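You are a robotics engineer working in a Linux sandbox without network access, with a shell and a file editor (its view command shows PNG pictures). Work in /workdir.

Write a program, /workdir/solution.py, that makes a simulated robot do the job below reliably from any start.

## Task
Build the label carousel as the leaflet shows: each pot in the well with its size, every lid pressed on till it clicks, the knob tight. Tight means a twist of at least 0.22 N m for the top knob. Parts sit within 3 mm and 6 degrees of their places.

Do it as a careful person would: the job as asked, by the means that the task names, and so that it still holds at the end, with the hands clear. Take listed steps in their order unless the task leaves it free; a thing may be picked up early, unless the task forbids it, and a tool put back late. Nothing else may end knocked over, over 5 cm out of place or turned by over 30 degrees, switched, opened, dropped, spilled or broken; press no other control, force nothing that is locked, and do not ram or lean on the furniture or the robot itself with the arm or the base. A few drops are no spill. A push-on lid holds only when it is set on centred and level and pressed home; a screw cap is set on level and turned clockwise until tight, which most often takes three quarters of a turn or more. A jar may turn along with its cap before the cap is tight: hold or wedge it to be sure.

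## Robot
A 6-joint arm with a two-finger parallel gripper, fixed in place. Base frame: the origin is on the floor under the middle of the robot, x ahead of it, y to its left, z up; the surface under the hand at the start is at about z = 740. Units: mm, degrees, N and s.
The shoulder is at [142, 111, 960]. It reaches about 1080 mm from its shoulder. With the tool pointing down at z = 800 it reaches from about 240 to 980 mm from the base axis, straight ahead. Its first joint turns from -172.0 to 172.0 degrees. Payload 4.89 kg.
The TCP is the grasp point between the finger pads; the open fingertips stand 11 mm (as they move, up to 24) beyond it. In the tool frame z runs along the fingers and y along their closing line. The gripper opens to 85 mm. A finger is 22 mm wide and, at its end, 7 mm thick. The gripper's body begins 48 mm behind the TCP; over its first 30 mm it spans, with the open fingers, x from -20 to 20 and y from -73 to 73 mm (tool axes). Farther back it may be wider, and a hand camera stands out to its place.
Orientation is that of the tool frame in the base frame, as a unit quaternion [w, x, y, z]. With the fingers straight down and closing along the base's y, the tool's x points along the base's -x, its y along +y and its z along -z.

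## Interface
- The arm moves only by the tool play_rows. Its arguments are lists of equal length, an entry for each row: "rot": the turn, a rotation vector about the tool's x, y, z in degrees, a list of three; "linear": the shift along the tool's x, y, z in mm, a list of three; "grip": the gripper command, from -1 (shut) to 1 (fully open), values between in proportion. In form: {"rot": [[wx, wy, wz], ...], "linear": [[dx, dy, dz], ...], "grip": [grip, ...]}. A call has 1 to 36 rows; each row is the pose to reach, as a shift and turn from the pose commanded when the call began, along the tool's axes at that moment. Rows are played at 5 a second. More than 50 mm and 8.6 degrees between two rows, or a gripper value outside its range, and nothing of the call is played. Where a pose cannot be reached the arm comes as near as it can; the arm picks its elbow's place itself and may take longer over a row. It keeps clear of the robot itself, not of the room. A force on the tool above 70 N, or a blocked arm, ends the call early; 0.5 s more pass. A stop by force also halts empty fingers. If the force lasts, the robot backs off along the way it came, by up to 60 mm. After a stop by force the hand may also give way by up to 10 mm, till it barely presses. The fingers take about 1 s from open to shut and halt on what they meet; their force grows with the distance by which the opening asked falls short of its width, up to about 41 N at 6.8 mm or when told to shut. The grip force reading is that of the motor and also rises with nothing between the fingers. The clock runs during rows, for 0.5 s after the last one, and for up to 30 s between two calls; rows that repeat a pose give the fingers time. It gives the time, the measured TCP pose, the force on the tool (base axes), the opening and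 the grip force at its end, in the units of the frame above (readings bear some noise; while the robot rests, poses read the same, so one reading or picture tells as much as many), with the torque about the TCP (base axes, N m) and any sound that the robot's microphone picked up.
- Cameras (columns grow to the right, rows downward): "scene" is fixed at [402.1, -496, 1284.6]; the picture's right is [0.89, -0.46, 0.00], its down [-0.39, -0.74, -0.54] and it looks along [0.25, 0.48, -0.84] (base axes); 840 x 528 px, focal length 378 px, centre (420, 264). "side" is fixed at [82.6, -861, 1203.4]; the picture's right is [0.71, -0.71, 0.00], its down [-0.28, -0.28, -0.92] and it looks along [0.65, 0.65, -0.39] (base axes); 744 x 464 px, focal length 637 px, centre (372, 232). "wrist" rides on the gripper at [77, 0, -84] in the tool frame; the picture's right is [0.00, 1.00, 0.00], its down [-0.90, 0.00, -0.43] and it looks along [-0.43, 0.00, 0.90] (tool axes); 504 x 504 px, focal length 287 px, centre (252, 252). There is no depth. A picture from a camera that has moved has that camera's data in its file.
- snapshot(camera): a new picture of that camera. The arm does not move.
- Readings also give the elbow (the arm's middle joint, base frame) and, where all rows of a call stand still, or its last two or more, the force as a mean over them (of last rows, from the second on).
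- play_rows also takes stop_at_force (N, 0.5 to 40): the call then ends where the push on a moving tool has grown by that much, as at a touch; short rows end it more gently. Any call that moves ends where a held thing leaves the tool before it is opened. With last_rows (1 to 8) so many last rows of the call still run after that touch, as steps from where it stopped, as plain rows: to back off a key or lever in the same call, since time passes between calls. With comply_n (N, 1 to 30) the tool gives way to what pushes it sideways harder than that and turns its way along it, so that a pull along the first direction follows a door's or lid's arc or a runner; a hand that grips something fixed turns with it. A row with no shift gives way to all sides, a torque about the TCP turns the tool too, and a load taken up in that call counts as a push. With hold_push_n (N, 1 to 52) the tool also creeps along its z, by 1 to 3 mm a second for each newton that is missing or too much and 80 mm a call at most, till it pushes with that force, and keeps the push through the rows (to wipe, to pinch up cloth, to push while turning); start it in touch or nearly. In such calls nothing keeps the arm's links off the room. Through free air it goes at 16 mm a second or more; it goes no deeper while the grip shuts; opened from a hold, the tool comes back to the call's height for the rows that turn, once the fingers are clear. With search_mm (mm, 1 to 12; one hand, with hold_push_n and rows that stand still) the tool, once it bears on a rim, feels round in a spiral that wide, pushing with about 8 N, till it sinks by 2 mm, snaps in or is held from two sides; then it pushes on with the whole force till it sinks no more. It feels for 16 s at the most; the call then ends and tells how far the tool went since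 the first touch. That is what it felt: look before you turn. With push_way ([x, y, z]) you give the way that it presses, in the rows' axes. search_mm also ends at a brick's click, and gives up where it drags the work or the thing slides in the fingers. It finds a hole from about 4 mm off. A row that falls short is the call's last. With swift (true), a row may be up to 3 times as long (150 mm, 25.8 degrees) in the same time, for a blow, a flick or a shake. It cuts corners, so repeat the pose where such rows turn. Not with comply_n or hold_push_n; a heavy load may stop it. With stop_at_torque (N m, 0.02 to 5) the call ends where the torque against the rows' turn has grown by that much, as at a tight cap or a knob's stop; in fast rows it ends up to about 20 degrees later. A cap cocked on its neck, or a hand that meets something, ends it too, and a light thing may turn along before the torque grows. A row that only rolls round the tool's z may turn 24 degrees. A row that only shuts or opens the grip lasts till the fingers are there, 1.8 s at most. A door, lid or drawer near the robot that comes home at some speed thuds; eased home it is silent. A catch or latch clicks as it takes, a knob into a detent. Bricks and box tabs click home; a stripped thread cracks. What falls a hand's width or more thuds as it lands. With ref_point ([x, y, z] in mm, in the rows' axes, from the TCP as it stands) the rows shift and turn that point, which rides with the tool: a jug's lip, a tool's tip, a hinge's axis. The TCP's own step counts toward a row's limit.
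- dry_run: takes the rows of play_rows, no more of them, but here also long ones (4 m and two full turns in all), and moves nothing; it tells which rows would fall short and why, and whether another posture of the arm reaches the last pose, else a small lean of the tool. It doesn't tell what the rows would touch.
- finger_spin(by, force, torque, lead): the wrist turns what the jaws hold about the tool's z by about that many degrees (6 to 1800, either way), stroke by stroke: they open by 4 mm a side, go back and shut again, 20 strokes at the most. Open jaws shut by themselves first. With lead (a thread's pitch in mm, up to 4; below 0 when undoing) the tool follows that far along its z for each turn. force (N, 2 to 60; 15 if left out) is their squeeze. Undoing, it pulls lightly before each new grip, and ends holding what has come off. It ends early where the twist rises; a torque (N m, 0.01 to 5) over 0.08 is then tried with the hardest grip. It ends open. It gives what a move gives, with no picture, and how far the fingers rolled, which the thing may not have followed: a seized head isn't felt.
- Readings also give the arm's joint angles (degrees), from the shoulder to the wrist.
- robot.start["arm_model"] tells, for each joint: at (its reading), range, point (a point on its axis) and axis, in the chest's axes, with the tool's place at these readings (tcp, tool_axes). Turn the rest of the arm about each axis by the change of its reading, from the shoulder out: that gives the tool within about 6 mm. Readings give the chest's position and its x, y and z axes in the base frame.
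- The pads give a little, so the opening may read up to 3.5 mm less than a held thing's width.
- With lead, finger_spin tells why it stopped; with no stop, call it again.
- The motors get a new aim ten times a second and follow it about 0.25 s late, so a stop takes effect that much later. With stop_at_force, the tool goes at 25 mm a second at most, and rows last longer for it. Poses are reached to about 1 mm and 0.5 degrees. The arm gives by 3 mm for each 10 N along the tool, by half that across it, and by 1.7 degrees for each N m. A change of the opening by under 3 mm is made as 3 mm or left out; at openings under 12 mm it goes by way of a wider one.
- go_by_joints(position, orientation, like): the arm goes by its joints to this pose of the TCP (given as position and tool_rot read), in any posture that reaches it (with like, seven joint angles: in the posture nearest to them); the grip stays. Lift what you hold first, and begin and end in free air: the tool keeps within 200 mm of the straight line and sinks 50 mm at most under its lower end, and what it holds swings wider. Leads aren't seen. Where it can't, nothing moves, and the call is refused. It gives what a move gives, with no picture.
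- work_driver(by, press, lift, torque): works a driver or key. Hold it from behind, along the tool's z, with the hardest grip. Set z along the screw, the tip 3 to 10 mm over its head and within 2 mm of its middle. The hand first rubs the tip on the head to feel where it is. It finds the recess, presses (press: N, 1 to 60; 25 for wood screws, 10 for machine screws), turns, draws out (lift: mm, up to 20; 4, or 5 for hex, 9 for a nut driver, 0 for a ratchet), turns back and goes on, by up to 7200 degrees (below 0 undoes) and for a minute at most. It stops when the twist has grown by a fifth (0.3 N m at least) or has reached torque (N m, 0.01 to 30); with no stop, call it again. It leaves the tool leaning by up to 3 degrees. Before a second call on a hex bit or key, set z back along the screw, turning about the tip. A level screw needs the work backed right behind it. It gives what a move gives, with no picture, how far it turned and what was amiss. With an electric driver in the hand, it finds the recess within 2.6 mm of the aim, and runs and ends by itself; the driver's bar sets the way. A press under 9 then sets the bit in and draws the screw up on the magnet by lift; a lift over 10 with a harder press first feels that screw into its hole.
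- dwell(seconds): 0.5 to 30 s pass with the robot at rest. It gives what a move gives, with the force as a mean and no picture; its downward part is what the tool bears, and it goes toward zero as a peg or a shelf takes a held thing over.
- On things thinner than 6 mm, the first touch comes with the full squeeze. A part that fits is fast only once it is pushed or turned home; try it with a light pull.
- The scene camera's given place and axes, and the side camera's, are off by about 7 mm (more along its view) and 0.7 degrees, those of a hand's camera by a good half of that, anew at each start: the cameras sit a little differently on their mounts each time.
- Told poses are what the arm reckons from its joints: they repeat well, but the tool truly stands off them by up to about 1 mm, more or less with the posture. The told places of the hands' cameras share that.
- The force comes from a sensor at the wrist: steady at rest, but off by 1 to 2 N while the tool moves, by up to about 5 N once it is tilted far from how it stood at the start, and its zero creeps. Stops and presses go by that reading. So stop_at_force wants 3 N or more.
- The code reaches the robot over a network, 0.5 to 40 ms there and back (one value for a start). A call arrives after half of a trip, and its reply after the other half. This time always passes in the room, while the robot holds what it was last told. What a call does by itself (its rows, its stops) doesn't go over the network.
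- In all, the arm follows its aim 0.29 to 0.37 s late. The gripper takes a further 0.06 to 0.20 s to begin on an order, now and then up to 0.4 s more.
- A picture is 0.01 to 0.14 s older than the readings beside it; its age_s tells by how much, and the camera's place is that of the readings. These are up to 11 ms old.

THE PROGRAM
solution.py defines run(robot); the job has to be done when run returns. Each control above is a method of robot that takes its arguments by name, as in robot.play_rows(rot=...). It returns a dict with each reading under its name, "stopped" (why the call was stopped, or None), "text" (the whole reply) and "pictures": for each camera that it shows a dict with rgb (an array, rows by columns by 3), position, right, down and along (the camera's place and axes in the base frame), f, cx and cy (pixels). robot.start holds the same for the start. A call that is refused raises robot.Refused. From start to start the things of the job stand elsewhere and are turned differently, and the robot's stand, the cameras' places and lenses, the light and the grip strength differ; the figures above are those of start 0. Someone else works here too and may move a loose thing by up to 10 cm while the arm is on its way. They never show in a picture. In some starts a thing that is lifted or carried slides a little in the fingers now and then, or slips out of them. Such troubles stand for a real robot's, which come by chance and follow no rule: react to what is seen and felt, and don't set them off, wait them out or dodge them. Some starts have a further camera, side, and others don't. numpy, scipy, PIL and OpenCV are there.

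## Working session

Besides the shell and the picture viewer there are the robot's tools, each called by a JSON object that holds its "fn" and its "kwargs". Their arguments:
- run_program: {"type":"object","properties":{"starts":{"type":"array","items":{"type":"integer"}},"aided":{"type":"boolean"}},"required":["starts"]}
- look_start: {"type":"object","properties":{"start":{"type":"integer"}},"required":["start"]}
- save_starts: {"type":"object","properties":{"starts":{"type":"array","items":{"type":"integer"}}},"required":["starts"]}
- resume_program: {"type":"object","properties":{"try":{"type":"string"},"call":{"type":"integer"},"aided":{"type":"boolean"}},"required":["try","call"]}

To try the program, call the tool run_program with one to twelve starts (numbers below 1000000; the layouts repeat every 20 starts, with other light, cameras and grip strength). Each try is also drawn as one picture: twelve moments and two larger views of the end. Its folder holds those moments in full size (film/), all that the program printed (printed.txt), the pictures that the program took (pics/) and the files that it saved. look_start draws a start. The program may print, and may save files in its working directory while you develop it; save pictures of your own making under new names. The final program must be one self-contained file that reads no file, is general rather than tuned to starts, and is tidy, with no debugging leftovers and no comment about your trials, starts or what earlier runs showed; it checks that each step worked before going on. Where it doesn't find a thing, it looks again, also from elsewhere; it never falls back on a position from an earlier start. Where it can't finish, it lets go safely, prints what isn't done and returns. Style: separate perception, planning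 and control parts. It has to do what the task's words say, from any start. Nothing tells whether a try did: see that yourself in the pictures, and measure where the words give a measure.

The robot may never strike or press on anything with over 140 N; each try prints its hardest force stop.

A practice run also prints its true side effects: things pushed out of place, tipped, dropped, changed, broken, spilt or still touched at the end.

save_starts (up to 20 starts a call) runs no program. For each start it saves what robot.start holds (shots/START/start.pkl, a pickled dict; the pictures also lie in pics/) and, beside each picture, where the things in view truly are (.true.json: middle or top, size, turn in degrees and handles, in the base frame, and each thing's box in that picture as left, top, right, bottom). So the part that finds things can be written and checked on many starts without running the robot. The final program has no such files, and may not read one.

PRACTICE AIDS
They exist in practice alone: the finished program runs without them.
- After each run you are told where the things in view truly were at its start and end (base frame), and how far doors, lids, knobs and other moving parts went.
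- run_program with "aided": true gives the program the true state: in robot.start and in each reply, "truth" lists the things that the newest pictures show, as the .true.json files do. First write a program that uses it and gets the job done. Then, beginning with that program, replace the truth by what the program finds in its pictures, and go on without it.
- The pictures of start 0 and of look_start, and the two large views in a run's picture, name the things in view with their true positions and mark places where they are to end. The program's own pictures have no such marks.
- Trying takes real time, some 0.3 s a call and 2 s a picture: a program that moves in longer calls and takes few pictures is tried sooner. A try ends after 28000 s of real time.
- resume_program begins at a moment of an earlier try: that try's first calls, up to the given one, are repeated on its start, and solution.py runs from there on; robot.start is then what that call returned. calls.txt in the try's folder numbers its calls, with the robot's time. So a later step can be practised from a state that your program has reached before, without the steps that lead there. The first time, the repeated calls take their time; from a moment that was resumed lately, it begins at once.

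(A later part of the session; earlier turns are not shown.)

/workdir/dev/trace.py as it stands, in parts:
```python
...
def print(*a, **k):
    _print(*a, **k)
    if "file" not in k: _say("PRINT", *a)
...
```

{"fn": "run_program", "kwargs": {"starts": [229,330,431,532,633,734,835,936,1037,1138,1239,1340]}}

```text
start 229: the program ran to its end; ended at 845 s after 438 calls; force stops 0; side effects: none; picture: runs/033_start229/film.png
truly, at the start (base frame, mm): carousel foot middle [591.0, -375.0, 804.0], turned -87.0 degrees; upper tier middle [841.0, -379.0, 762.0], turned -84.0 degrees; label pot middle [655.0, -135.0, 762.0], turned -109.0 degrees; label pot middle [575.0, -217.0, 762.0], turned -75.0 degrees; label pot middle [735.0, -53.0, 762.0], turned -90.0 degrees; label pot middle [575.0, -53.0, 762.0], turned -108.0 degrees; label pot middle [735.0, -135.0, 762.0], turned -94.0 degrees; label pot middle [575.0, -135.0, 762.0], turned -75.0 degrees; label pot middle [655.0, -217.0, 762.0], turned -106.0 degrees; label pot middle [655.0, -53.0, 762.0], turned -67.0 degrees; collar middle [575.0, -543.0, 748.0], turned -90.0 degrees; pot lid middle [575.0, -625.0, 749.0], turned 180.0 degrees; pot lid middle [575.0, -707.0, 749.0], turned 180.0 degrees; pot lid middle [655.0, -543.0, 749.0], turned 180.0 degrees; pot lid middle [655.0, -625.0, 749.0], turned 180.0 degrees; pot lid middle [655.0, -707.0, 749.0], turned 180.0 degrees
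truly, at the end (base frame, mm): carousel foot middle [591.0, -375.0, 804.0], turned -87.0 degrees; upper tier middle [591.0, -375.0, 828.0], turned -87.0 degrees; label pot middle [551.0, -338.0, 772.0], turned -108.0 degrees; label pot middle [555.0, -417.0, 772.0], turned -53.0 degrees; label pot middle [634.0, -413.0, 772.0], turned -90.0 degrees; label pot middle [630.0, -334.0, 772.0], turned -108.0 degrees; label pot middle [551.0, -338.0, 828.0], turned -94.0 degrees; label pot middle [555.0, -417.0, 828.0], turned -76.0 degrees; label pot middle [634.0, -413.0, 828.0], turned -105.0 degrees; label pot middle [628.0, -334.0, 828.0], turned -67.0 degrees; collar middle [592.0, -375.0, 854.0], turned -90.0 degrees; pot lid middle [555.0, -417.0, 788.0], turned -180.0 degrees; pot lid middle [634.0, -413.0, 844.0], turned -178.0 degrees; pot lid middle [634.0, -413.0, 788.0], turned 157.0 degrees; pot lid middle [630.0, -334.0, 788.0], turned 180.0 degrees; pot lid middle [628.0, -334.0, 844.0], turned -179.0 degrees
The carousel is built.

start 330: the program ran to its end; ended at 777 s after 406 calls; force stops 0; side effects: none; picture: runs/033_start330/film.png
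truly, at the start (base frame, mm): carousel foot middle [437.0, 496.0, 804.0], turned 1.0 degrees; upper tier middle [430.0, 725.0, 762.0], turned 1.0 degrees; label pot middle [186.0, 553.0, 762.0], turned -17.0 degrees; label pot middle [271.0, 476.0, 762.0], turned 17.0 degrees; label pot middle [102.0, 630.0, 762.0], turned 2.0 degrees; label pot middle [107.0, 470.0, 762.0], turned -16.0 degrees; label pot middle [183.0, 633.0, 762.0], turned -2.0 degrees; label pot middle [189.0, 473.0, 762.0], turned 17.0 degrees; label pot middle [268.0, 556.0, 762.0], turned -14.0 degrees; label pot middle [104.0, 550.0, 762.0], turned 25.0 degrees; collar middle [593.0, 475.0, 748.0], turned 0.0 degrees; pot lid middle [675.0, 475.0, 749.0], turned -90.0 degrees; pot lid middle [757.0, 475.0, 749.0], turned -90.0 degrees; pot lid middle [593.0, 555.0, 749.0], turned -90.0 degrees; pot lid middle [675.0, 555.0, 749.0], turned -90.0 degrees; pot lid middle [757.0, 555.0, 749.0], turned -90.0 degrees
truly, at the end (base frame, mm): carousel foot middle [437.0, 496.0, 804.0], turned 1.0 degrees; upper tier middle [437.0, 496.0, 828.0], turned 0.0 degrees; label pot middle [399.0, 456.0, 772.0], turned -16.0 degrees; label pot middle [478.0, 457.0, 772.0], turned 16.0 degrees; label pot middle [477.0, 536.0, 772.0], turned 2.0 degrees; label pot middle [398.0, 535.0, 772.0], turned -17.0 degrees; label pot middle [399.0, 456.0, 828.0], turned -2.0 degrees; label pot middle [477.0, 456.0, 828.0], turned 17.0 degrees; label pot middle [477.0, 537.0, 828.0], turned -14.0 degrees; label pot middle [397.0, 535.0, 828.0], turned 25.0 degrees; collar middle [437.0, 496.0, 854.0], turned 0.0 degrees; pot lid middle [478.0, 457.0, 788.0], turned -90.0 degrees; pot lid middle [477.0, 537.0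, 844.0], turned -97.0 degrees; pot lid middle [477.0, 536.0, 788.0], turned -60.0 degrees; pot lid middle [398.0, 535.0, 788.0], turned -90.0 degrees; pot lid middle [397.0, 535.0, 844.0], turned -90.0 degrees
The carousel is built.

start 431: the program ran to its end; ended at 767 s after 418 calls; force stops 0; side effects: none; picture: runs/033_start431/film.png
truly, at the start (base frame, mm): carousel foot middle [617.0, -167.0, 804.0], turned -90.0 degrees; upper tier middle [820.0, -181.0, 762.0], turned -93.0 degrees; label pot middle [655.0, 65.0, 762.0], turned -109.0 degrees; label pot middle [575.0, -17.0, 762.0], turned -75.0 degrees; label pot middle [735.0, 147.0, 762.0], turned -90.0 degrees; label pot middle [575.0, 147.0, 762.0], turned -108.0 degrees; label pot middle [735.0, 65.0, 762.0], turned -94.0 degrees; label pot middle [575.0, 65.0, 762.0], turned -75.0 degrees; label pot middle [655.0, -17.0, 762.0], turned -106.0 degrees; label pot middle [655.0, 147.0, 762.0], turned -67.0 degrees; collar middle [575.0, -343.0, 748.0], turned -90.0 degrees; pot lid middle [575.0, -425.0, 749.0], turned 180.0 degrees; pot lid middle [575.0, -507.0, 749.0], turned 180.0 degrees; pot lid middle [655.0, -343.0, 749.0], turned 180.0 degrees; pot lid middle [655.0, -425.0, 749.0], turned 180.0 degrees; pot lid middle [655.0, -507.0, 749.0], turned 180.0 degrees
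truly, at the end (base frame, mm): carousel foot middle [617.0, -167.0, 804.0], turned -90.0 degrees; upper tier middle [617.0, -167.0, 828.0], turned -90.0 degrees; label pot middle [578.0, -128.0, 772.0], turned -109.0 degrees; label pot middle [579.0, -207.0, 772.0], turned -44.0 degrees; label pot middle [657.0, -207.0, 772.0], turned -90.0 degrees; label pot middle [657.0, -128.0, 772.0], turned -108.0 degrees; label pot middle [578.0, -129.0, 828.0], turned -95.0 degrees; label pot middle [578.0, -208.0, 828.0], turned -75.0 degrees; label pot middle [658.0, -208.0, 828.0], turned -100.0 degrees; label pot middle [657.0, -128.0, 828.0], turned -67.0 degrees; collar middle [617.0, -168.0, 854.0], turned -90.0 degrees; pot lid middle [657.0, -207.0, 788.0], turned 180.0 degrees; pot lid middle [657.0, -128.0, 788.0], turned 150.0 degrees; pot lid middle [579.0, -207.0, 788.0], turned -159.0 degrees; pot lid middle [578.0, -128.0, 788.0], turned 180.0 degrees; pot lid middle [578.0, -208.0, 844.0], turned 180.0 degrees
upper tier: the move was stopped (stopped in row 6: the held thing left the tool; the commanded pose is now the measured one)
The carousel is built.

start 532: the program ran to its end; ended at 817 s after 423 calls; force stops 0; side effects: none; picture: runs/033_start532/film.png
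truly, at the start (base frame, mm): carousel foot middle [539.0, -387.0, 804.0], turned -87.0 degrees; upper tier middle [756.0, -375.0, 762.0], turned -91.0 degrees; label pot middle [605.0, -135.0, 762.0], turned -109.0 degrees; label pot middle [525.0, -217.0, 762.0], turned -75.0 degrees; label pot middle [685.0, -53.0, 762.0], turned -90.0 degrees; label pot middle [525.0, -53.0, 762.0], turned -108.0 degrees; label pot middle [685.0, -135.0, 762.0], turned -94.0 degrees; label pot middle [525.0, -135.0, 762.0], turned -75.0 degrees; label pot middle [605.0, -217.0, 762.0], turned -106.0 degrees; label pot middle [605.0, -53.0, 762.0], turned -67.0 degrees; collar middle [525.0, -543.0, 748.0], turned -90.0 degrees; pot lid middle [525.0, -625.0, 749.0], turned 180.0 degrees; pot lid middle [525.0, -707.0, 749.0], turned 180.0 degrees; pot lid middle [605.0, -543.0, 749.0], turned 180.0 degrees; pot lid middle [605.0, -625.0, 749.0], turned 180.0 degrees; pot lid middle [605.0, -707.0, 749.0], turned 180.0 degrees
truly, at the end (base frame, mm): carousel foot middle [486.0, -365.0, 804.0], turned -88.0 degrees; upper tier middle [486.0, -365.0, 828.0], turned -88.0 degrees; label pot middle [445.0, -327.0, 772.0], turned -109.0 degrees; label pot middle [448.0, -406.0, 772.0], turned -76.0 degrees; label pot middle [527.0, -404.0, 772.0], turned -94.0 degrees; label pot middle [525.0, -324.0, 772.0], turned -109.0 degrees; label pot middle [446.0, -327.0, 828.0], turned -94.0 degrees; label pot middle [448.0, -405.0, 828.0], turned -75.0 degrees; label pot middle [528.0, -403.0, 828.0], turned -105.0 degrees; label pot middle [525.0, -323.0, 828.0], turned -67.0 degrees; collar middle [486.0, -364.0, 854.0], turned -90.0 degrees; pot lid middle [448.0, -406.0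, 788.0], turned 180.0 degrees; pot lid middle [528.0, -403.0, 844.0], turned -180.0 degrees; pot lid middle [527.0, -404.0, 788.0], turned 157.0 degrees; pot lid middle [445.0, -327.0, 788.0], turned -180.0 degrees; pot lid middle [525.0, -323.0, 844.0], turned -180.0 degrees
finding the foot: the pictures of the foot do not agree
The carousel is built.

start 633: the program ran to its end; ended at 809 s after 433 calls; force stops 0; side effects: none; picture: runs/033_start633/film.png
truly, at the start (base frame, mm): carousel foot middle [604.0, -376.0, 804.0], turned -93.0 degrees; upper tier middle [811.0, -383.0, 762.0], turned -90.0 degrees; label pot middle [655.0, -135.0, 762.0], turned -109.0 degrees; label pot middle [575.0, -217.0, 762.0], turned -75.0 degrees; label pot middle [735.0, -53.0, 762.0], turned -90.0 degrees; label pot middle [575.0, -53.0, 762.0], turned -108.0 degrees; label pot middle [735.0, -135.0, 762.0], turned -94.0 degrees; label pot middle [575.0, -135.0, 762.0], turned -75.0 degrees; label pot middle [655.0, -217.0, 762.0], turned -106.0 degrees; label pot middle [655.0, -53.0, 762.0], turned -67.0 degrees; collar middle [575.0, -543.0, 748.0], turned -90.0 degrees; pot lid middle [575.0, -625.0, 749.0], turned 180.0 degrees; pot lid middle [575.0, -707.0, 749.0], turned 180.0 degrees; pot lid middle [655.0, -543.0, 749.0], turned 180.0 degrees; pot lid middle [655.0, -625.0, 749.0], turned 180.0 degrees; pot lid middle [655.0, -707.0, 749.0], turned 180.0 degrees
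truly, at the end (base frame, mm): carousel foot middle [604.0, -376.0, 804.0], turned -93.0 degrees; upper tier middle [604.0, -376.0, 828.0], turned -93.0 degrees; label pot middle [567.0, -335.0, 772.0], turned -108.0 degrees; label pot middle [562.0, -414.0, 772.0], turned -75.0 degrees; label pot middle [641.0, -419.0, 772.0], turned -89.0 degrees; label pot middle [646.0, -339.0, 772.0], turned -108.0 degrees; label pot middle [566.0, -334.0, 828.0], turned -94.0 degrees; label pot middle [563.0, -413.0, 828.0], turned -77.0 degrees; label pot middle [641.0, -418.0, 828.0], turned -105.0 degrees; label pot middle [646.0, -339.0, 828.0], turned -67.0 degrees; collar middle [603.0, -376.0, 854.0], turned -90.0 degrees; pot lid middle [562.0, -414.0, 788.0], turned -180.0 degrees; pot lid middle [641.0, -418.0, 844.0], turned 173.0 degrees; pot lid middle [641.0, -419.0, 788.0], turned -150.0 degrees; pot lid middle [646.0, -339.0, 788.0], turned -180.0 degrees; pot lid middle [646.0, -339.0, 844.0], turned 180.0 degrees
The carousel is built.

start 734: the program ran to its end; ended at 771 s after 400 calls; force stops 0; side effects: none; picture: runs/033_start734/film.png
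truly, at the start (base frame, mm): carousel foot middle [558.0, -280.0, 804.0], turned -89.0 degrees; upper tier middle [789.0, -286.0, 762.0], turned -84.0 degrees; label pot middle [605.0, -35.0, 762.0], turned -109.0 degrees; label pot middle [525.0, -117.0, 762.0], turned -75.0 degrees; label pot middle [685.0, 47.0, 762.0], turned -90.0 degrees; label pot middle [525.0, 47.0, 762.0], turned -108.0 degrees; label pot middle [685.0, -35.0, 762.0], turned -94.0 degrees; label pot middle [525.0, -35.0, 762.0], turned -75.0 degrees; label pot middle [605.0, -117.0, 762.0], turned -106.0 degrees; label pot middle [605.0, 47.0, 762.0], turned -67.0 degrees; collar middle [525.0, -443.0, 748.0], turned -90.0 degrees; pot lid middle [525.0, -525.0, 749.0], turned 180.0 degrees; pot lid middle [525.0, -607.0, 749.0], turned 180.0 degrees; pot lid middle [605.0, -443.0, 749.0], turned 180.0 degrees; pot lid middle [605.0, -525.0, 749.0], turned 180.0 degrees; pot lid middle [605.0, -607.0, 749.0], turned 180.0 degrees
truly, at the end (base frame, mm): carousel foot middle [558.0, -280.0, 804.0], turned -89.0 degrees; upper tier middle [558.0, -280.0, 828.0], turned -89.0 degrees; label pot middle [518.0, -242.0, 772.0], turned -109.0 degrees; label pot middle [519.0, -321.0, 772.0], turned -76.0 degrees; label pot middle [599.0, -319.0, 772.0], turned -90.0 degrees; label pot middle [598.0, -240.0, 772.0], turned -108.0 degrees; label pot middle [517.0, -242.0, 828.0], turned -94.0 degrees; label pot middle [520.0, -319.0, 828.0], turned -75.0 degrees; label pot middle [599.0, -320.0, 828.0], turned -106.0 degrees; label pot middle [597.0, -239.0, 828.0], turned -67.0 degrees; collar middle [558.0, -280.0, 854.0], turned -90.0 degrees; pot lid middle [599.0, -319.0, 788.0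], turned 179.0 degrees; pot lid middle [518.0, -242.0, 788.0], turned 150.0 degrees; pot lid middle [519.0, -321.0, 788.0], turned -150.0 degrees; pot lid middle [598.0, -240.0, 788.0], turned 180.0 degrees; pot lid middle [520.0, -319.0, 844.0], turned -180.0 degrees
The carousel is built.

start 835: the program ran to its end; ended at 825 s after 423 calls; force stops 0; side effects: none; picture: runs/033_start835/film.png
truly, at the start (base frame, mm): carousel foot middle [660.0, -141.0, 804.0], turned -91.0 degrees; upper tier middle [855.0, -130.0, 762.0], turned -90.0 degrees; label pot middle [671.0, 130.0, 762.0], turned -123.0 degrees; label pot middle [573.0, 71.0, 762.0], turned -90.0 degrees; label pot middle [769.0, 190.0, 762.0], turned -104.0 degrees; label pot middle [614.0, 230.0, 762.0], turned -123.0 degrees; label pot middle [748.0, 110.0, 762.0], turned -109.0 degrees; label pot middle [593.0, 150.0, 762.0], turned -90.0 degrees; label pot middle [650.0, 51.0, 762.0], turned -120.0 degrees; label pot middle [691.0, 210.0, 762.0], turned -82.0 degrees; collar middle [625.0, -293.0, 748.0], turned -90.0 degrees; pot lid middle [625.0, -375.0, 749.0], turned 180.0 degrees; pot lid middle [625.0, -457.0, 749.0], turned 180.0 degrees; pot lid middle [705.0, -293.0, 749.0], turned 180.0 degrees; pot lid middle [705.0, -375.0, 749.0], turned 180.0 degrees; pot lid middle [705.0, -457.0, 749.0], turned 180.0 degrees
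truly, at the end (base frame, mm): carousel foot middle [660.0, -141.0, 804.0], turned -91.0 degrees; upper tier middle [660.0, -141.0, 828.0], turned -91.0 degrees; label pot middle [622.0, -100.0, 772.0], turned -124.0 degrees; label pot middle [620.0, -180.0, 772.0], turned -90.0 degrees; label pot middle [700.0, -181.0, 772.0], turned -104.0 degrees; label pot middle [701.0, -102.0, 772.0], turned -123.0 degrees; label pot middle [622.0, -101.0, 828.0], turned -102.0 degrees; label pot middle [620.0, -179.0, 828.0], turned -90.0 degrees; label pot middle [700.0, -181.0, 828.0], turned -111.0 degrees; label pot middle [700.0, -101.0, 828.0], turned -81.0 degrees; collar middle [660.0, -140.0, 854.0], turned -90.0 degrees; pot lid middle [700.0, -181.0, 788.0], turned 180.0 degrees; pot lid middle [701.0, -102.0, 788.0], turned -142.0 degrees; pot lid middle [620.0, -180.0, 788.0], turned -180.0 degrees; pot lid middle [622.0, -100.0, 788.0], turned -180.0 degrees; pot lid middle [620.0, -179.0, 844.0], turned 180.0 degrees
upper tier: the move was stopped (stopped in row 8: the held thing left the tool; the commanded pose is now the measured one)
The carousel is built.

start 936: the program ran to its end; ended at 809 s after 419 calls; force stops 0; side effects: none; picture: runs/033_start936/film.png
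truly, at the start (base frame, mm): carousel foot middle [605.0, -330.0, 804.0], turned -90.0 degrees; upper tier middle [835.0, -331.0, 762.0], turned -88.0 degrees; label pot middle [645.0, -86.0, 762.0], turned -112.0 degrees; label pot middle [560.0, -163.0, 762.0], turned -79.0 degrees; label pot middle [729.0, -9.0, 762.0], turned -94.0 degrees; label pot middle [570.0, 1.0, 762.0], turned -112.0 degrees; label pot middle [724.0, -91.0, 762.0], turned -98.0 degrees; label pot middle [565.0, -81.0, 762.0], turned -79.0 degrees; label pot middle [639.0, -168.0, 762.0], turned -109.0 degrees; label pot middle [650.0, -4.0, 762.0], turned -71.0 degrees; collar middle [575.0, -493.0, 748.0], turned -90.0 degrees; pot lid middle [575.0, -575.0, 749.0], turned 180.0 degrees; pot lid middle [575.0, -657.0, 749.0], turned 180.0 degrees; pot lid middle [655.0, -493.0, 749.0], turned 180.0 degrees; pot lid middle [655.0, -575.0, 749.0], turned 180.0 degrees; pot lid middle [655.0, -657.0, 749.0], turned 180.0 degrees
truly, at the end (base frame, mm): carousel foot middle [605.0, -330.0, 804.0], turned -90.0 degrees; upper tier middle [605.0, -331.0, 828.0], turned -90.0 degrees; label pot middle [565.0, -291.0, 772.0], turned -112.0 degrees; label pot middle [566.0, -371.0, 772.0], turned -79.0 degrees; label pot middle [645.0, -371.0, 772.0], turned -94.0 degrees; label pot middle [645.0, -292.0, 772.0], turned -112.0 degrees; label pot middle [566.0, -291.0, 828.0], turned -97.0 degrees; label pot middle [565.0, -370.0, 828.0], turned -79.0 degrees; label pot middle [646.0, -371.0, 828.0], turned -109.0 degrees; label pot middle [645.0, -291.0, 828.0], turned -71.0 degrees; collar middle [604.0, -331.0, 854.0], turned -90.0 degrees; pot lid middle [645.0, -371.0, 788.0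], turned 180.0 degrees; pot lid middle [565.0, -291.0, 788.0], turned 150.0 degrees; pot lid middle [566.0, -371.0, 788.0], turned -150.0 degrees; pot lid middle [645.0, -292.0, 788.0], turned 180.0 degrees; pot lid middle [565.0, -370.0, 844.0], turned 180.0 degrees
upper tier: the move was stopped (stopped in row 5: the held thing left the tool; the commanded pose is now the measured one)
The carousel is built.

start 1037: the program ran to its end; ended at 786 s after 401 calls; force stops 0; side effects: none; picture: runs/033_start1037/film.png
truly, at the start (base frame, mm): carousel foot middle [330.0, 487.0, 804.0], turned 3.0 degrees; upper tier middle [329.0, 719.0, 762.0], turned -1.0 degrees; label pot middle [87.0, 529.0, 762.0], turned -18.0 degrees; label pot middle [170.0, 450.0, 762.0], turned 15.0 degrees; label pot middle [4.0, 608.0, 762.0], turned 1.0 degrees; label pot middle [6.0, 448.0, 762.0], turned -17.0 degrees; label pot middle [86.0, 609.0, 762.0], turned -3.0 degrees; label pot middle [88.0, 449.0, 762.0], turned 16.0 degrees; label pot middle [169.0, 530.0, 762.0], turned -15.0 degrees; label pot middle [5.0, 528.0, 762.0], turned 23.0 degrees; collar middle [493.0, 475.0, 748.0], turned 0.0 degrees; pot lid middle [575.0, 475.0, 749.0], turned -90.0 degrees; pot lid middle [657.0, 475.0, 749.0], turned -90.0 degrees; pot lid middle [493.0, 555.0, 749.0], turned -90.0 degrees; pot lid middle [575.0, 555.0, 749.0], turned -90.0 degrees; pot lid middle [657.0, 555.0, 749.0], turned -90.0 degrees
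truly, at the end (base frame, mm): carousel foot middle [330.0, 487.0, 804.0], turned 3.0 degrees; upper tier middle [330.0, 487.0, 828.0], turned 3.0 degrees; label pot middle [294.0, 446.0, 772.0], turned -18.0 degrees; label pot middle [373.0, 450.0, 772.0], turned 15.0 degrees; label pot middle [368.0, 530.0, 772.0], turned 1.0 degrees; label pot middle [289.0, 525.0, 772.0], turned -17.0 degrees; label pot middle [293.0, 445.0, 828.0], turned -4.0 degrees; label pot middle [371.0, 451.0, 828.0], turned 14.0 degrees; label pot middle [368.0, 529.0, 828.0], turned 5.0 degrees; label pot middle [288.0, 526.0, 828.0], turned 22.0 degrees; collar middle [330.0, 487.0, 854.0], turned 0.0 degrees; pot lid middle [368.0, 530.0, 788.0], turned -90.0 degrees; pot lid middle [294.0, 446.0, 788.0], turned -120.0 degrees; pot lid middle [373.0, 450.0, 788.0], turned -112.0 degrees; pot lid middle [289.0, 525.0, 788.0], turned -90.0 degrees; pot lid middle [371.0, 451.0, 844.0], turned -90.0 degrees
The carousel is built.

start 1138: the program ran to its end; ended at 802 s after 419 calls; force stops 0; side effects: none; picture: runs/033_start1138/film.png
truly, at the start (base frame, mm): carousel foot middle [608.0, -192.0, 804.0], turned -88.0 degrees; upper tier middle [826.0, -183.0, 762.0], turned -87.0 degrees; label pot middle [655.0, 65.0, 762.0], turned -109.0 degrees; label pot middle [575.0, -17.0, 762.0], turned -75.0 degrees; label pot middle [735.0, 147.0, 762.0], turned -90.0 degrees; label pot middle [575.0, 147.0, 762.0], turned -108.0 degrees; label pot middle [735.0, 65.0, 762.0], turned -94.0 degrees; label pot middle [575.0, 65.0, 762.0], turned -75.0 degrees; label pot middle [655.0, -17.0, 762.0], turned -106.0 degrees; label pot middle [655.0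, 147.0, 762.0], turned -67.0 degrees; collar middle [575.0, -343.0, 748.0], turned -90.0 degrees; pot lid middle [575.0, -425.0, 749.0], turned 180.0 degrees; pot lid middle [575.0, -507.0, 749.0], turned 180.0 degrees; pot lid middle [655.0, -343.0, 749.0], turned 180.0 degrees; pot lid middle [655.0, -425.0, 749.0], turned 180.0 degrees; pot lid middle [655.0, -507.0, 749.0], turned 180.0 degrees
truly, at the end (base frame, mm): carousel foot middle [553.0, -167.0, 804.0], turned -92.0 degrees; upper tier middle [552.0, -167.0, 828.0], turned -93.0 degrees; label pot middle [515.0, -126.0, 772.0], turned -108.0 degrees; label pot middle [512.0, -205.0, 772.0], turned -75.0 degrees; label pot middle [591.0, -208.0, 772.0], turned -84.0 degrees; label pot middle [595.0, -129.0, 772.0], turned -108.0 degrees; label pot middle [514.0, -125.0, 828.0], turned -94.0 degrees; label pot middle [511.0, -206.0, 828.0], turned -75.0 degrees; label pot middle [591.0, -209.0, 828.0], turned -103.0 degrees; label pot middle [594.0, -129.0, 828.0], turned -67.0 degrees; collar middle [552.0, -167.0, 854.0], turned -90.0 degrees; pot lid middle [591.0, -208.0, 788.0], turned -180.0 degrees; pot lid middle [595.0, -129.0, 788.0], turned -150.0 degrees; pot lid middle [512.0, -205.0, 788.0], turned -150.0 degrees; pot lid middle [515.0, -126.0, 788.0], turned -180.0 degrees; pot lid middle [511.0, -206.0, 844.0], turned 180.0 degrees
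finding the foot: the pictures of the foot do not agree
The carousel is built.

start 1239: the program ran to its end; ended at 773 s after 399 calls; force stops 0; side effects: none; picture: runs/033_start1239/film.png
truly, at the start (base frame, mm): carousel foot middle [380.0, 505.0, 804.0], turned 0.0 degrees; upper tier middle [369.0, 703.0, 762.0], turned 0.0 degrees; label pot middle [135.0, 555.0, 762.0], turned -19.0 degrees; label pot middle [217.0, 475.0, 762.0], turned 15.0 degrees; label pot middle [53.0, 635.0, 762.0], turned 0.0 degrees; label pot middle [53.0, 475.0, 762.0], turned -18.0 degrees; label pot middle [135.0, 635.0, 762.0], turned -4.0 degrees; label pot middle [135.0, 475.0, 762.0], turned 15.0 degrees; label pot middle [217.0, 555.0, 762.0], turned -16.0 degrees; label pot middle [53.0, 555.0, 762.0], turned 23.0 degrees; collar middle [537.0, 496.0, 748.0], turned -3.0 degrees; pot lid middle [619.0, 491.0, 749.0], turned -93.0 degrees; pot lid middle [701.0, 487.0, 749.0], turned -93.0 degrees; pot lid middle [542.0, 576.0, 749.0], turned -93.0 degrees; pot lid middle [624.0, 571.0, 749.0], turned -93.0 degrees; pot lid middle [706.0, 566.0, 749.0], turned -93.0 degrees
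truly, at the end (base frame, mm): carousel foot middle [380.0, 505.0, 804.0], turned 0.0 degrees; upper tier middle [380.0, 505.0, 828.0], turned 0.0 degrees; label pot middle [340.0, 466.0, 772.0], turned -19.0 degrees; label pot middle [420.0, 465.0, 772.0], turned 14.0 degrees; label pot middle [420.0, 545.0, 772.0], turned 5.0 degrees; label pot middle [341.0, 545.0, 772.0], turned -18.0 degrees; label pot middle [341.0, 466.0, 828.0], turned -4.0 degrees; label pot middle [419.0, 465.0, 828.0], turned 13.0 degrees; label pot middle [421.0, 545.0, 828.0], turned -16.0 degrees; label pot middle [341.0, 545.0, 828.0], turned 23.0 degrees; collar middle [379.0, 505.0, 854.0], turned -4.0 degrees; pot lid middle [420.0, 545.0, 788.0], turned -94.0 degrees; pot lid middle [340.0, 466.0, 788.0], turned -124.0 degrees; pot lid middle [420.0, 465.0, 788.0], turned -116.0 degrees; pot lid middle [341.0, 545.0, 788.0], turned -93.0 degrees; pot lid middle [419.0, 465.0, 844.0], turned -93.0 degrees
The carousel is built.

start 1340: the program ran to its end; ended at 795 s after 410 calls; force stops 0; side effects: none; picture: runs/033_start1340/film.png
truly, at the start (base frame, mm): carousel foot middle [641.0, -222.0, 804.0], turned -94.0 degrees; upper tier middle [855.0, -230.0, 762.0], turned -90.0 degrees; label pot middle [705.0, 15.0, 762.0], turned -109.0 degrees; label pot middle [625.0, -67.0, 762.0], turned -75.0 degrees; label pot middle [785.0, 97.0, 762.0], turned -90.0 degrees; label pot middle [625.0, 97.0, 762.0], turned -108.0 degrees; label pot middle [785.0, 15.0, 762.0], turned -94.0 degrees; label pot middle [625.0, 15.0, 762.0], turned -75.0 degrees; label pot middle [705.0, -67.0, 762.0], turned -106.0 degrees; label pot middle [705.0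, 97.0, 762.0], turned -67.0 degrees; collar middle [627.0, -387.0, 748.0], turned -95.0 degrees; pot lid middle [620.0, -469.0, 749.0], turned 175.0 degrees; pot lid middle [614.0, -550.0, 749.0], turned 175.0 degrees; pot lid middle [706.0, -393.0, 749.0], turned 175.0 degrees; pot lid middle [700.0, -475.0, 749.0], turned 175.0 degrees; pot lid middle [693.0, -557.0, 749.0], turned 175.0 degrees
truly, at the end (base frame, mm): carousel foot middle [641.0, -222.0, 804.0], turned -94.0 degrees; upper tier middle [641.0, -223.0, 828.0], turned -94.0 degrees; label pot middle [605.0, -181.0, 772.0], turned -109.0 degrees; label pot middle [600.0, -260.0, 772.0], turned -76.0 degrees; label pot middle [678.0, -265.0, 772.0], turned -89.0 degrees; label pot middle [684.0, -186.0, 772.0], turned -108.0 degrees; label pot middle [605.0, -181.0, 828.0], turned -94.0 degrees; label pot middle [600.0, -259.0, 828.0], turned -76.0 degrees; label pot middle [679.0, -265.0, 828.0], turned -106.0 degrees; label pot middle [683.0, -185.0, 828.0], turned -67.0 degrees; collar middle [641.0, -222.0, 854.0], turned -95.0 degrees; pot lid middle [678.0, -265.0, 788.0], turned 175.0 degrees; pot lid middle [684.0, -186.0, 788.0], turned -147.0 degrees; pot lid middle [600.0, -260.0, 788.0], turned -155.0 degrees; pot lid middle [605.0, -181.0, 788.0], turned 175.0 degrees; pot lid middle [600.0, -259.0, 844.0], turned 175.0 degrees
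The carousel is built.
```

```bash
cd /workdir; ls runs | tail -30; ls runs/033_start229; wc -l solution.py; head -60 solution.py
```

```text
029_start38
030_start34
030_start37
031_start27
031_start34
031_start37
032_start117
032_start118
032_start119
032_start120
032_start121
032_start122
032_start123
032_start124
032_start125
032_start126
032_start127
032_start128
033_start1037
033_start1138
033_start1239
033_start1340
033_start229
033_start330
033_start431
033_start532
033_start633
033_start734
033_start835
033_start936
calls.txt
film
film.png
pics
printed.txt
solution.py
1576 solution.py
"""Builds the label carousel in the order of its leaflet.

Lengths are in mm, angles in degrees, forces in N. The pose of a part is the array
[x, y, z, turn, tilt about x, tilt about y] of the middle of its underside, in the base frame.
The pose of the hand is that of its TCP, with z up along the fingers and x away from its camera.

    PERCEPTION  finds the parts in pictures by fitting their outlines
    PLANNING    chooses views, grasps and routes
    CONTROL     moves the arm and feels
    THE JOB     takes the leaflet's steps and checks each of them
"""
from collections import namedtuple
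from copy import copy
from dataclasses import dataclass
from functools import partial

import cv2
import numpy as np
from scipy.optimize import least_squares
from scipy.spatial.transform import Rotation

# ======================================================================================
# THE KIT AND THE HAND
# ======================================================================================

TABLE_Z = 740.0
TRAY_FLOOR, TRAY_RIM, TRAY_HALF_SIZE = 4.0, 10.0, (124.0, 130.0)

# Wells counter-clockwise; a pot's band has the colour of the well with its size.
LOWER_WELLS = ("red", "yellow", "green", "blue")
UPPER_WELLS = ("teal", "orange", "purple", "pink")
# colour: hue, half width of its range of hues, saturation
COLOURS = {"red": (2, 14, 0.76), "orange": (24, 11, 0.85), "yellow": (48, 12, 0.85), "green": (128, 26, 0.55),
           "teal": (182, 20, 0.70), "blue": (221, 18, 0.73), "purple": (268, 24, 0.56), "pink": (340, 18, 0.42),
           "brass": (41, 14, 0.72)}

PLATE_RADIUS, WELL_CIRCLE, WELL_RADIUS, WELL_DEPTH = 85.0, 56.0, 27.2, 8.0
FOOT_PLATE, TIER_PLATE = 14.0, 4.0
# Heights on the post, from the underside of the foot.
TIER_SEAT, COLLAR_SEAT, KNOB_SEAT, STUD_TOP = 65.5, 109.5, 118.5, 128.0
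LID_SEAT = 29.0
THREAD_PITCH = 1.25

# radius: where the fingers take it; grip_height: of the fingertips over its underside;
# slack: of the open fingers on each side; squeeze: opening asked below its width
Kind = namedtuple("Kind", "name radius height grip_height slack squeeze")
POT = Kind("pot", 23.0, 36.0, 16.0, 7.0, 6.0)
LID = Kind("lid", 26.5, 10.0, 2.8, 5.0, 6.5)
TIER = Kind("tier", 13.5, 44.0, 18.0, 9.0, 12.0)
COLLAR = Kind("collar", 13.5, 9.0, 2.6, 7.0, 6.5)
KNOB = Kind("knob", 17.0, 22.0, 3.0, 7.0, 7.6)

BAND_BOTTOM, BAND_TOP = 4.0, 26.2
# How far a part that has fallen is pitched from upright. Its pose is then that of the spot that it rests on;
# a pot on its side rests on the middle of its band, with its mouth towards -x.
UPRIGHT, ON_SIDE, UPSIDE_DOWN = 0.0, 90.0, 180.0

FULL_OPENING = 85.0
POINTING_DOWN = np.diag([-1.0, 1.0, -1.0])
AHEAD, UP = np.array([1.0, 0.0, 0.0]), np.array([0.0, 0.0, 1.0])
```

```bash
cd /workdir; cmp solution.py runs/033_start229/solution.py && echo same; python3 -c "
from PIL import Image
im=Image.open('runs/033_start229/film.png'); print(im.size)
"; ls runs/033_start229/film; for d in runs/033_*; do echo == $d; cat $d/printed.txt | tail -8; done
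```

```text
same
(1280, 1000)
00_0s.png
01_23s.png
02_60s.png
03_89s.png
04_117s.png
05_166s.png
06_208s.png
07_292s.png
08_362s.png
09_561s.png
10_773s.png
11_845s.png
== runs/033_start1037
The carousel is built.
== runs/033_start1138
finding the foot: the pictures of the foot do not agree
The carousel is built.
== runs/033_start1239
The carousel is built.
== runs/033_start1340
The carousel is built.
== runs/033_start229
The carousel is built.
== runs/033_start330
The carousel is built.
== runs/033_start431
upper tier: the move was stopped (stopped in row 6: the held thing left the tool; the commanded pose is now the measured one)
The carousel is built.
== runs/033_start532
finding the foot: the pictures of the foot do not agree
The carousel is built.
== runs/033_start633
The carousel is built.
== runs/033_start734
The carousel is built.
== runs/033_start835
upper tier: the move was stopped (stopped in row 8: the held thing left the tool; the commanded pose is now the measured one)
The carousel is built.
== runs/033_start936
upper tier: the move was stopped (stopped in row 5: the held thing left the tool; the commanded pose is now the measured one)
The carousel is built.
```

View /workdir/runs/033_start229/film.png

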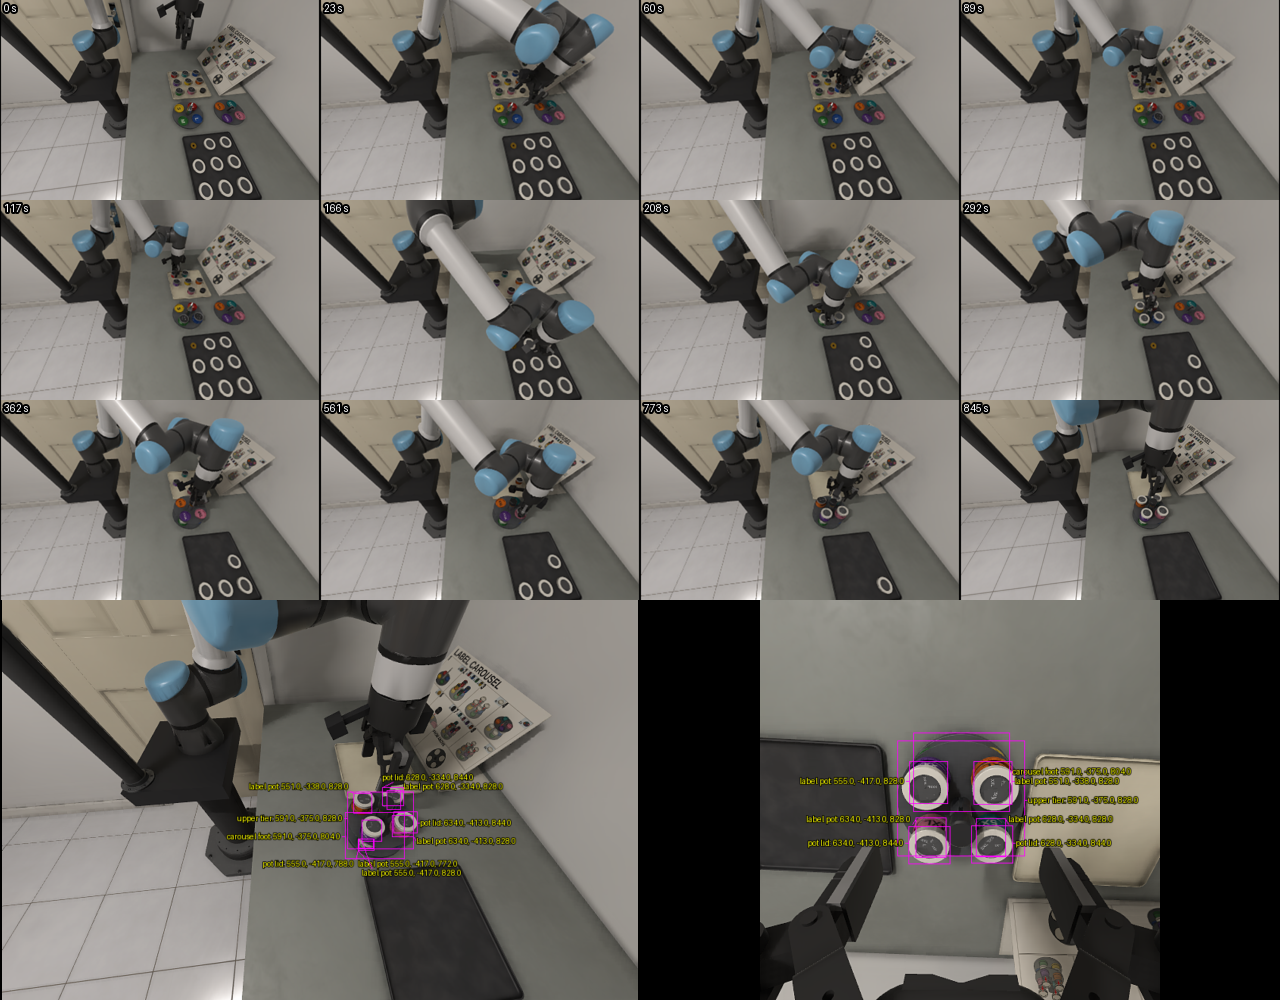

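```bash
cd /workdir; python3 -c "
from PIL import Image, ImageDraw
import glob
S=[229,330,431,532,633,734,835,936,1037,1138,1239,1340]
M=Image.new('RGB',(4*400,3*400))
for i,s in enumerate(S):
    fs=sorted(glob.glob(f'runs/033_start{s}/pics/*wrist*.png'))
    im=Image.open(fs[-1]).convert('RGB').crop((92,110,412,430)).resize((400,400),Image.LANCZOS)
    ImageDraw.Draw(im).text((4,4),str(s),fill=(255,255,0))
    M.paste(im,((i%4)*400,(i//4)*400))
M.save('dev/end033_wrist.png')
M=Image.new('RGB',(3*520,4*327))
for i,s in enumerate(S):
    fs=sorted(glob.glob(f'runs/033_start{s}/film/*.png'))
    im=Image.open(fs[-1]).convert('RGB').resize((520,327),Image.LANCZOS)
    ImageDraw.Draw(im).text((4,4),str(s),fill=(255,255,0))
    M.paste(im,((i%3)*520,(i//3)*327))
M.save('dev/end033_scene.png')
"; for d in runs/033_*; do echo $d $(grep -ci 'click\|snap' $d/calls.txt) $(tail -1 $d/calls.txt | cut -c1-150); done; head -5 runs/033_start229/calls.txt
```

```text
runs/033_start1037 110 401 786.3 s play_rows
runs/033_start1138 118 419 801.8 s play_rows
runs/033_start1239 110 399 772.8 s play_rows
runs/033_start1340 112 410 795.2 s play_rows
runs/033_start229 123 438 845.4 s play_rows
runs/033_start330 110 406 776.5 s play_rows
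runs/033_start431 117 418 767.5 s play_rows
runs/033_start532 118 423 817.3 s play_rows
runs/033_start633 120 433 809.1 s play_rows
runs/033_start734 108 400 771.4 s play_rows
runs/033_start835 116 423 825.3 s play_rows
runs/033_start936 116 419 809.0 s play_rows
1 0.1 s snapshot
2 3.4 s play_rows
3 3.4 s snapshot
4 9.2 s play_rows
5 9.2 s snapshot
```

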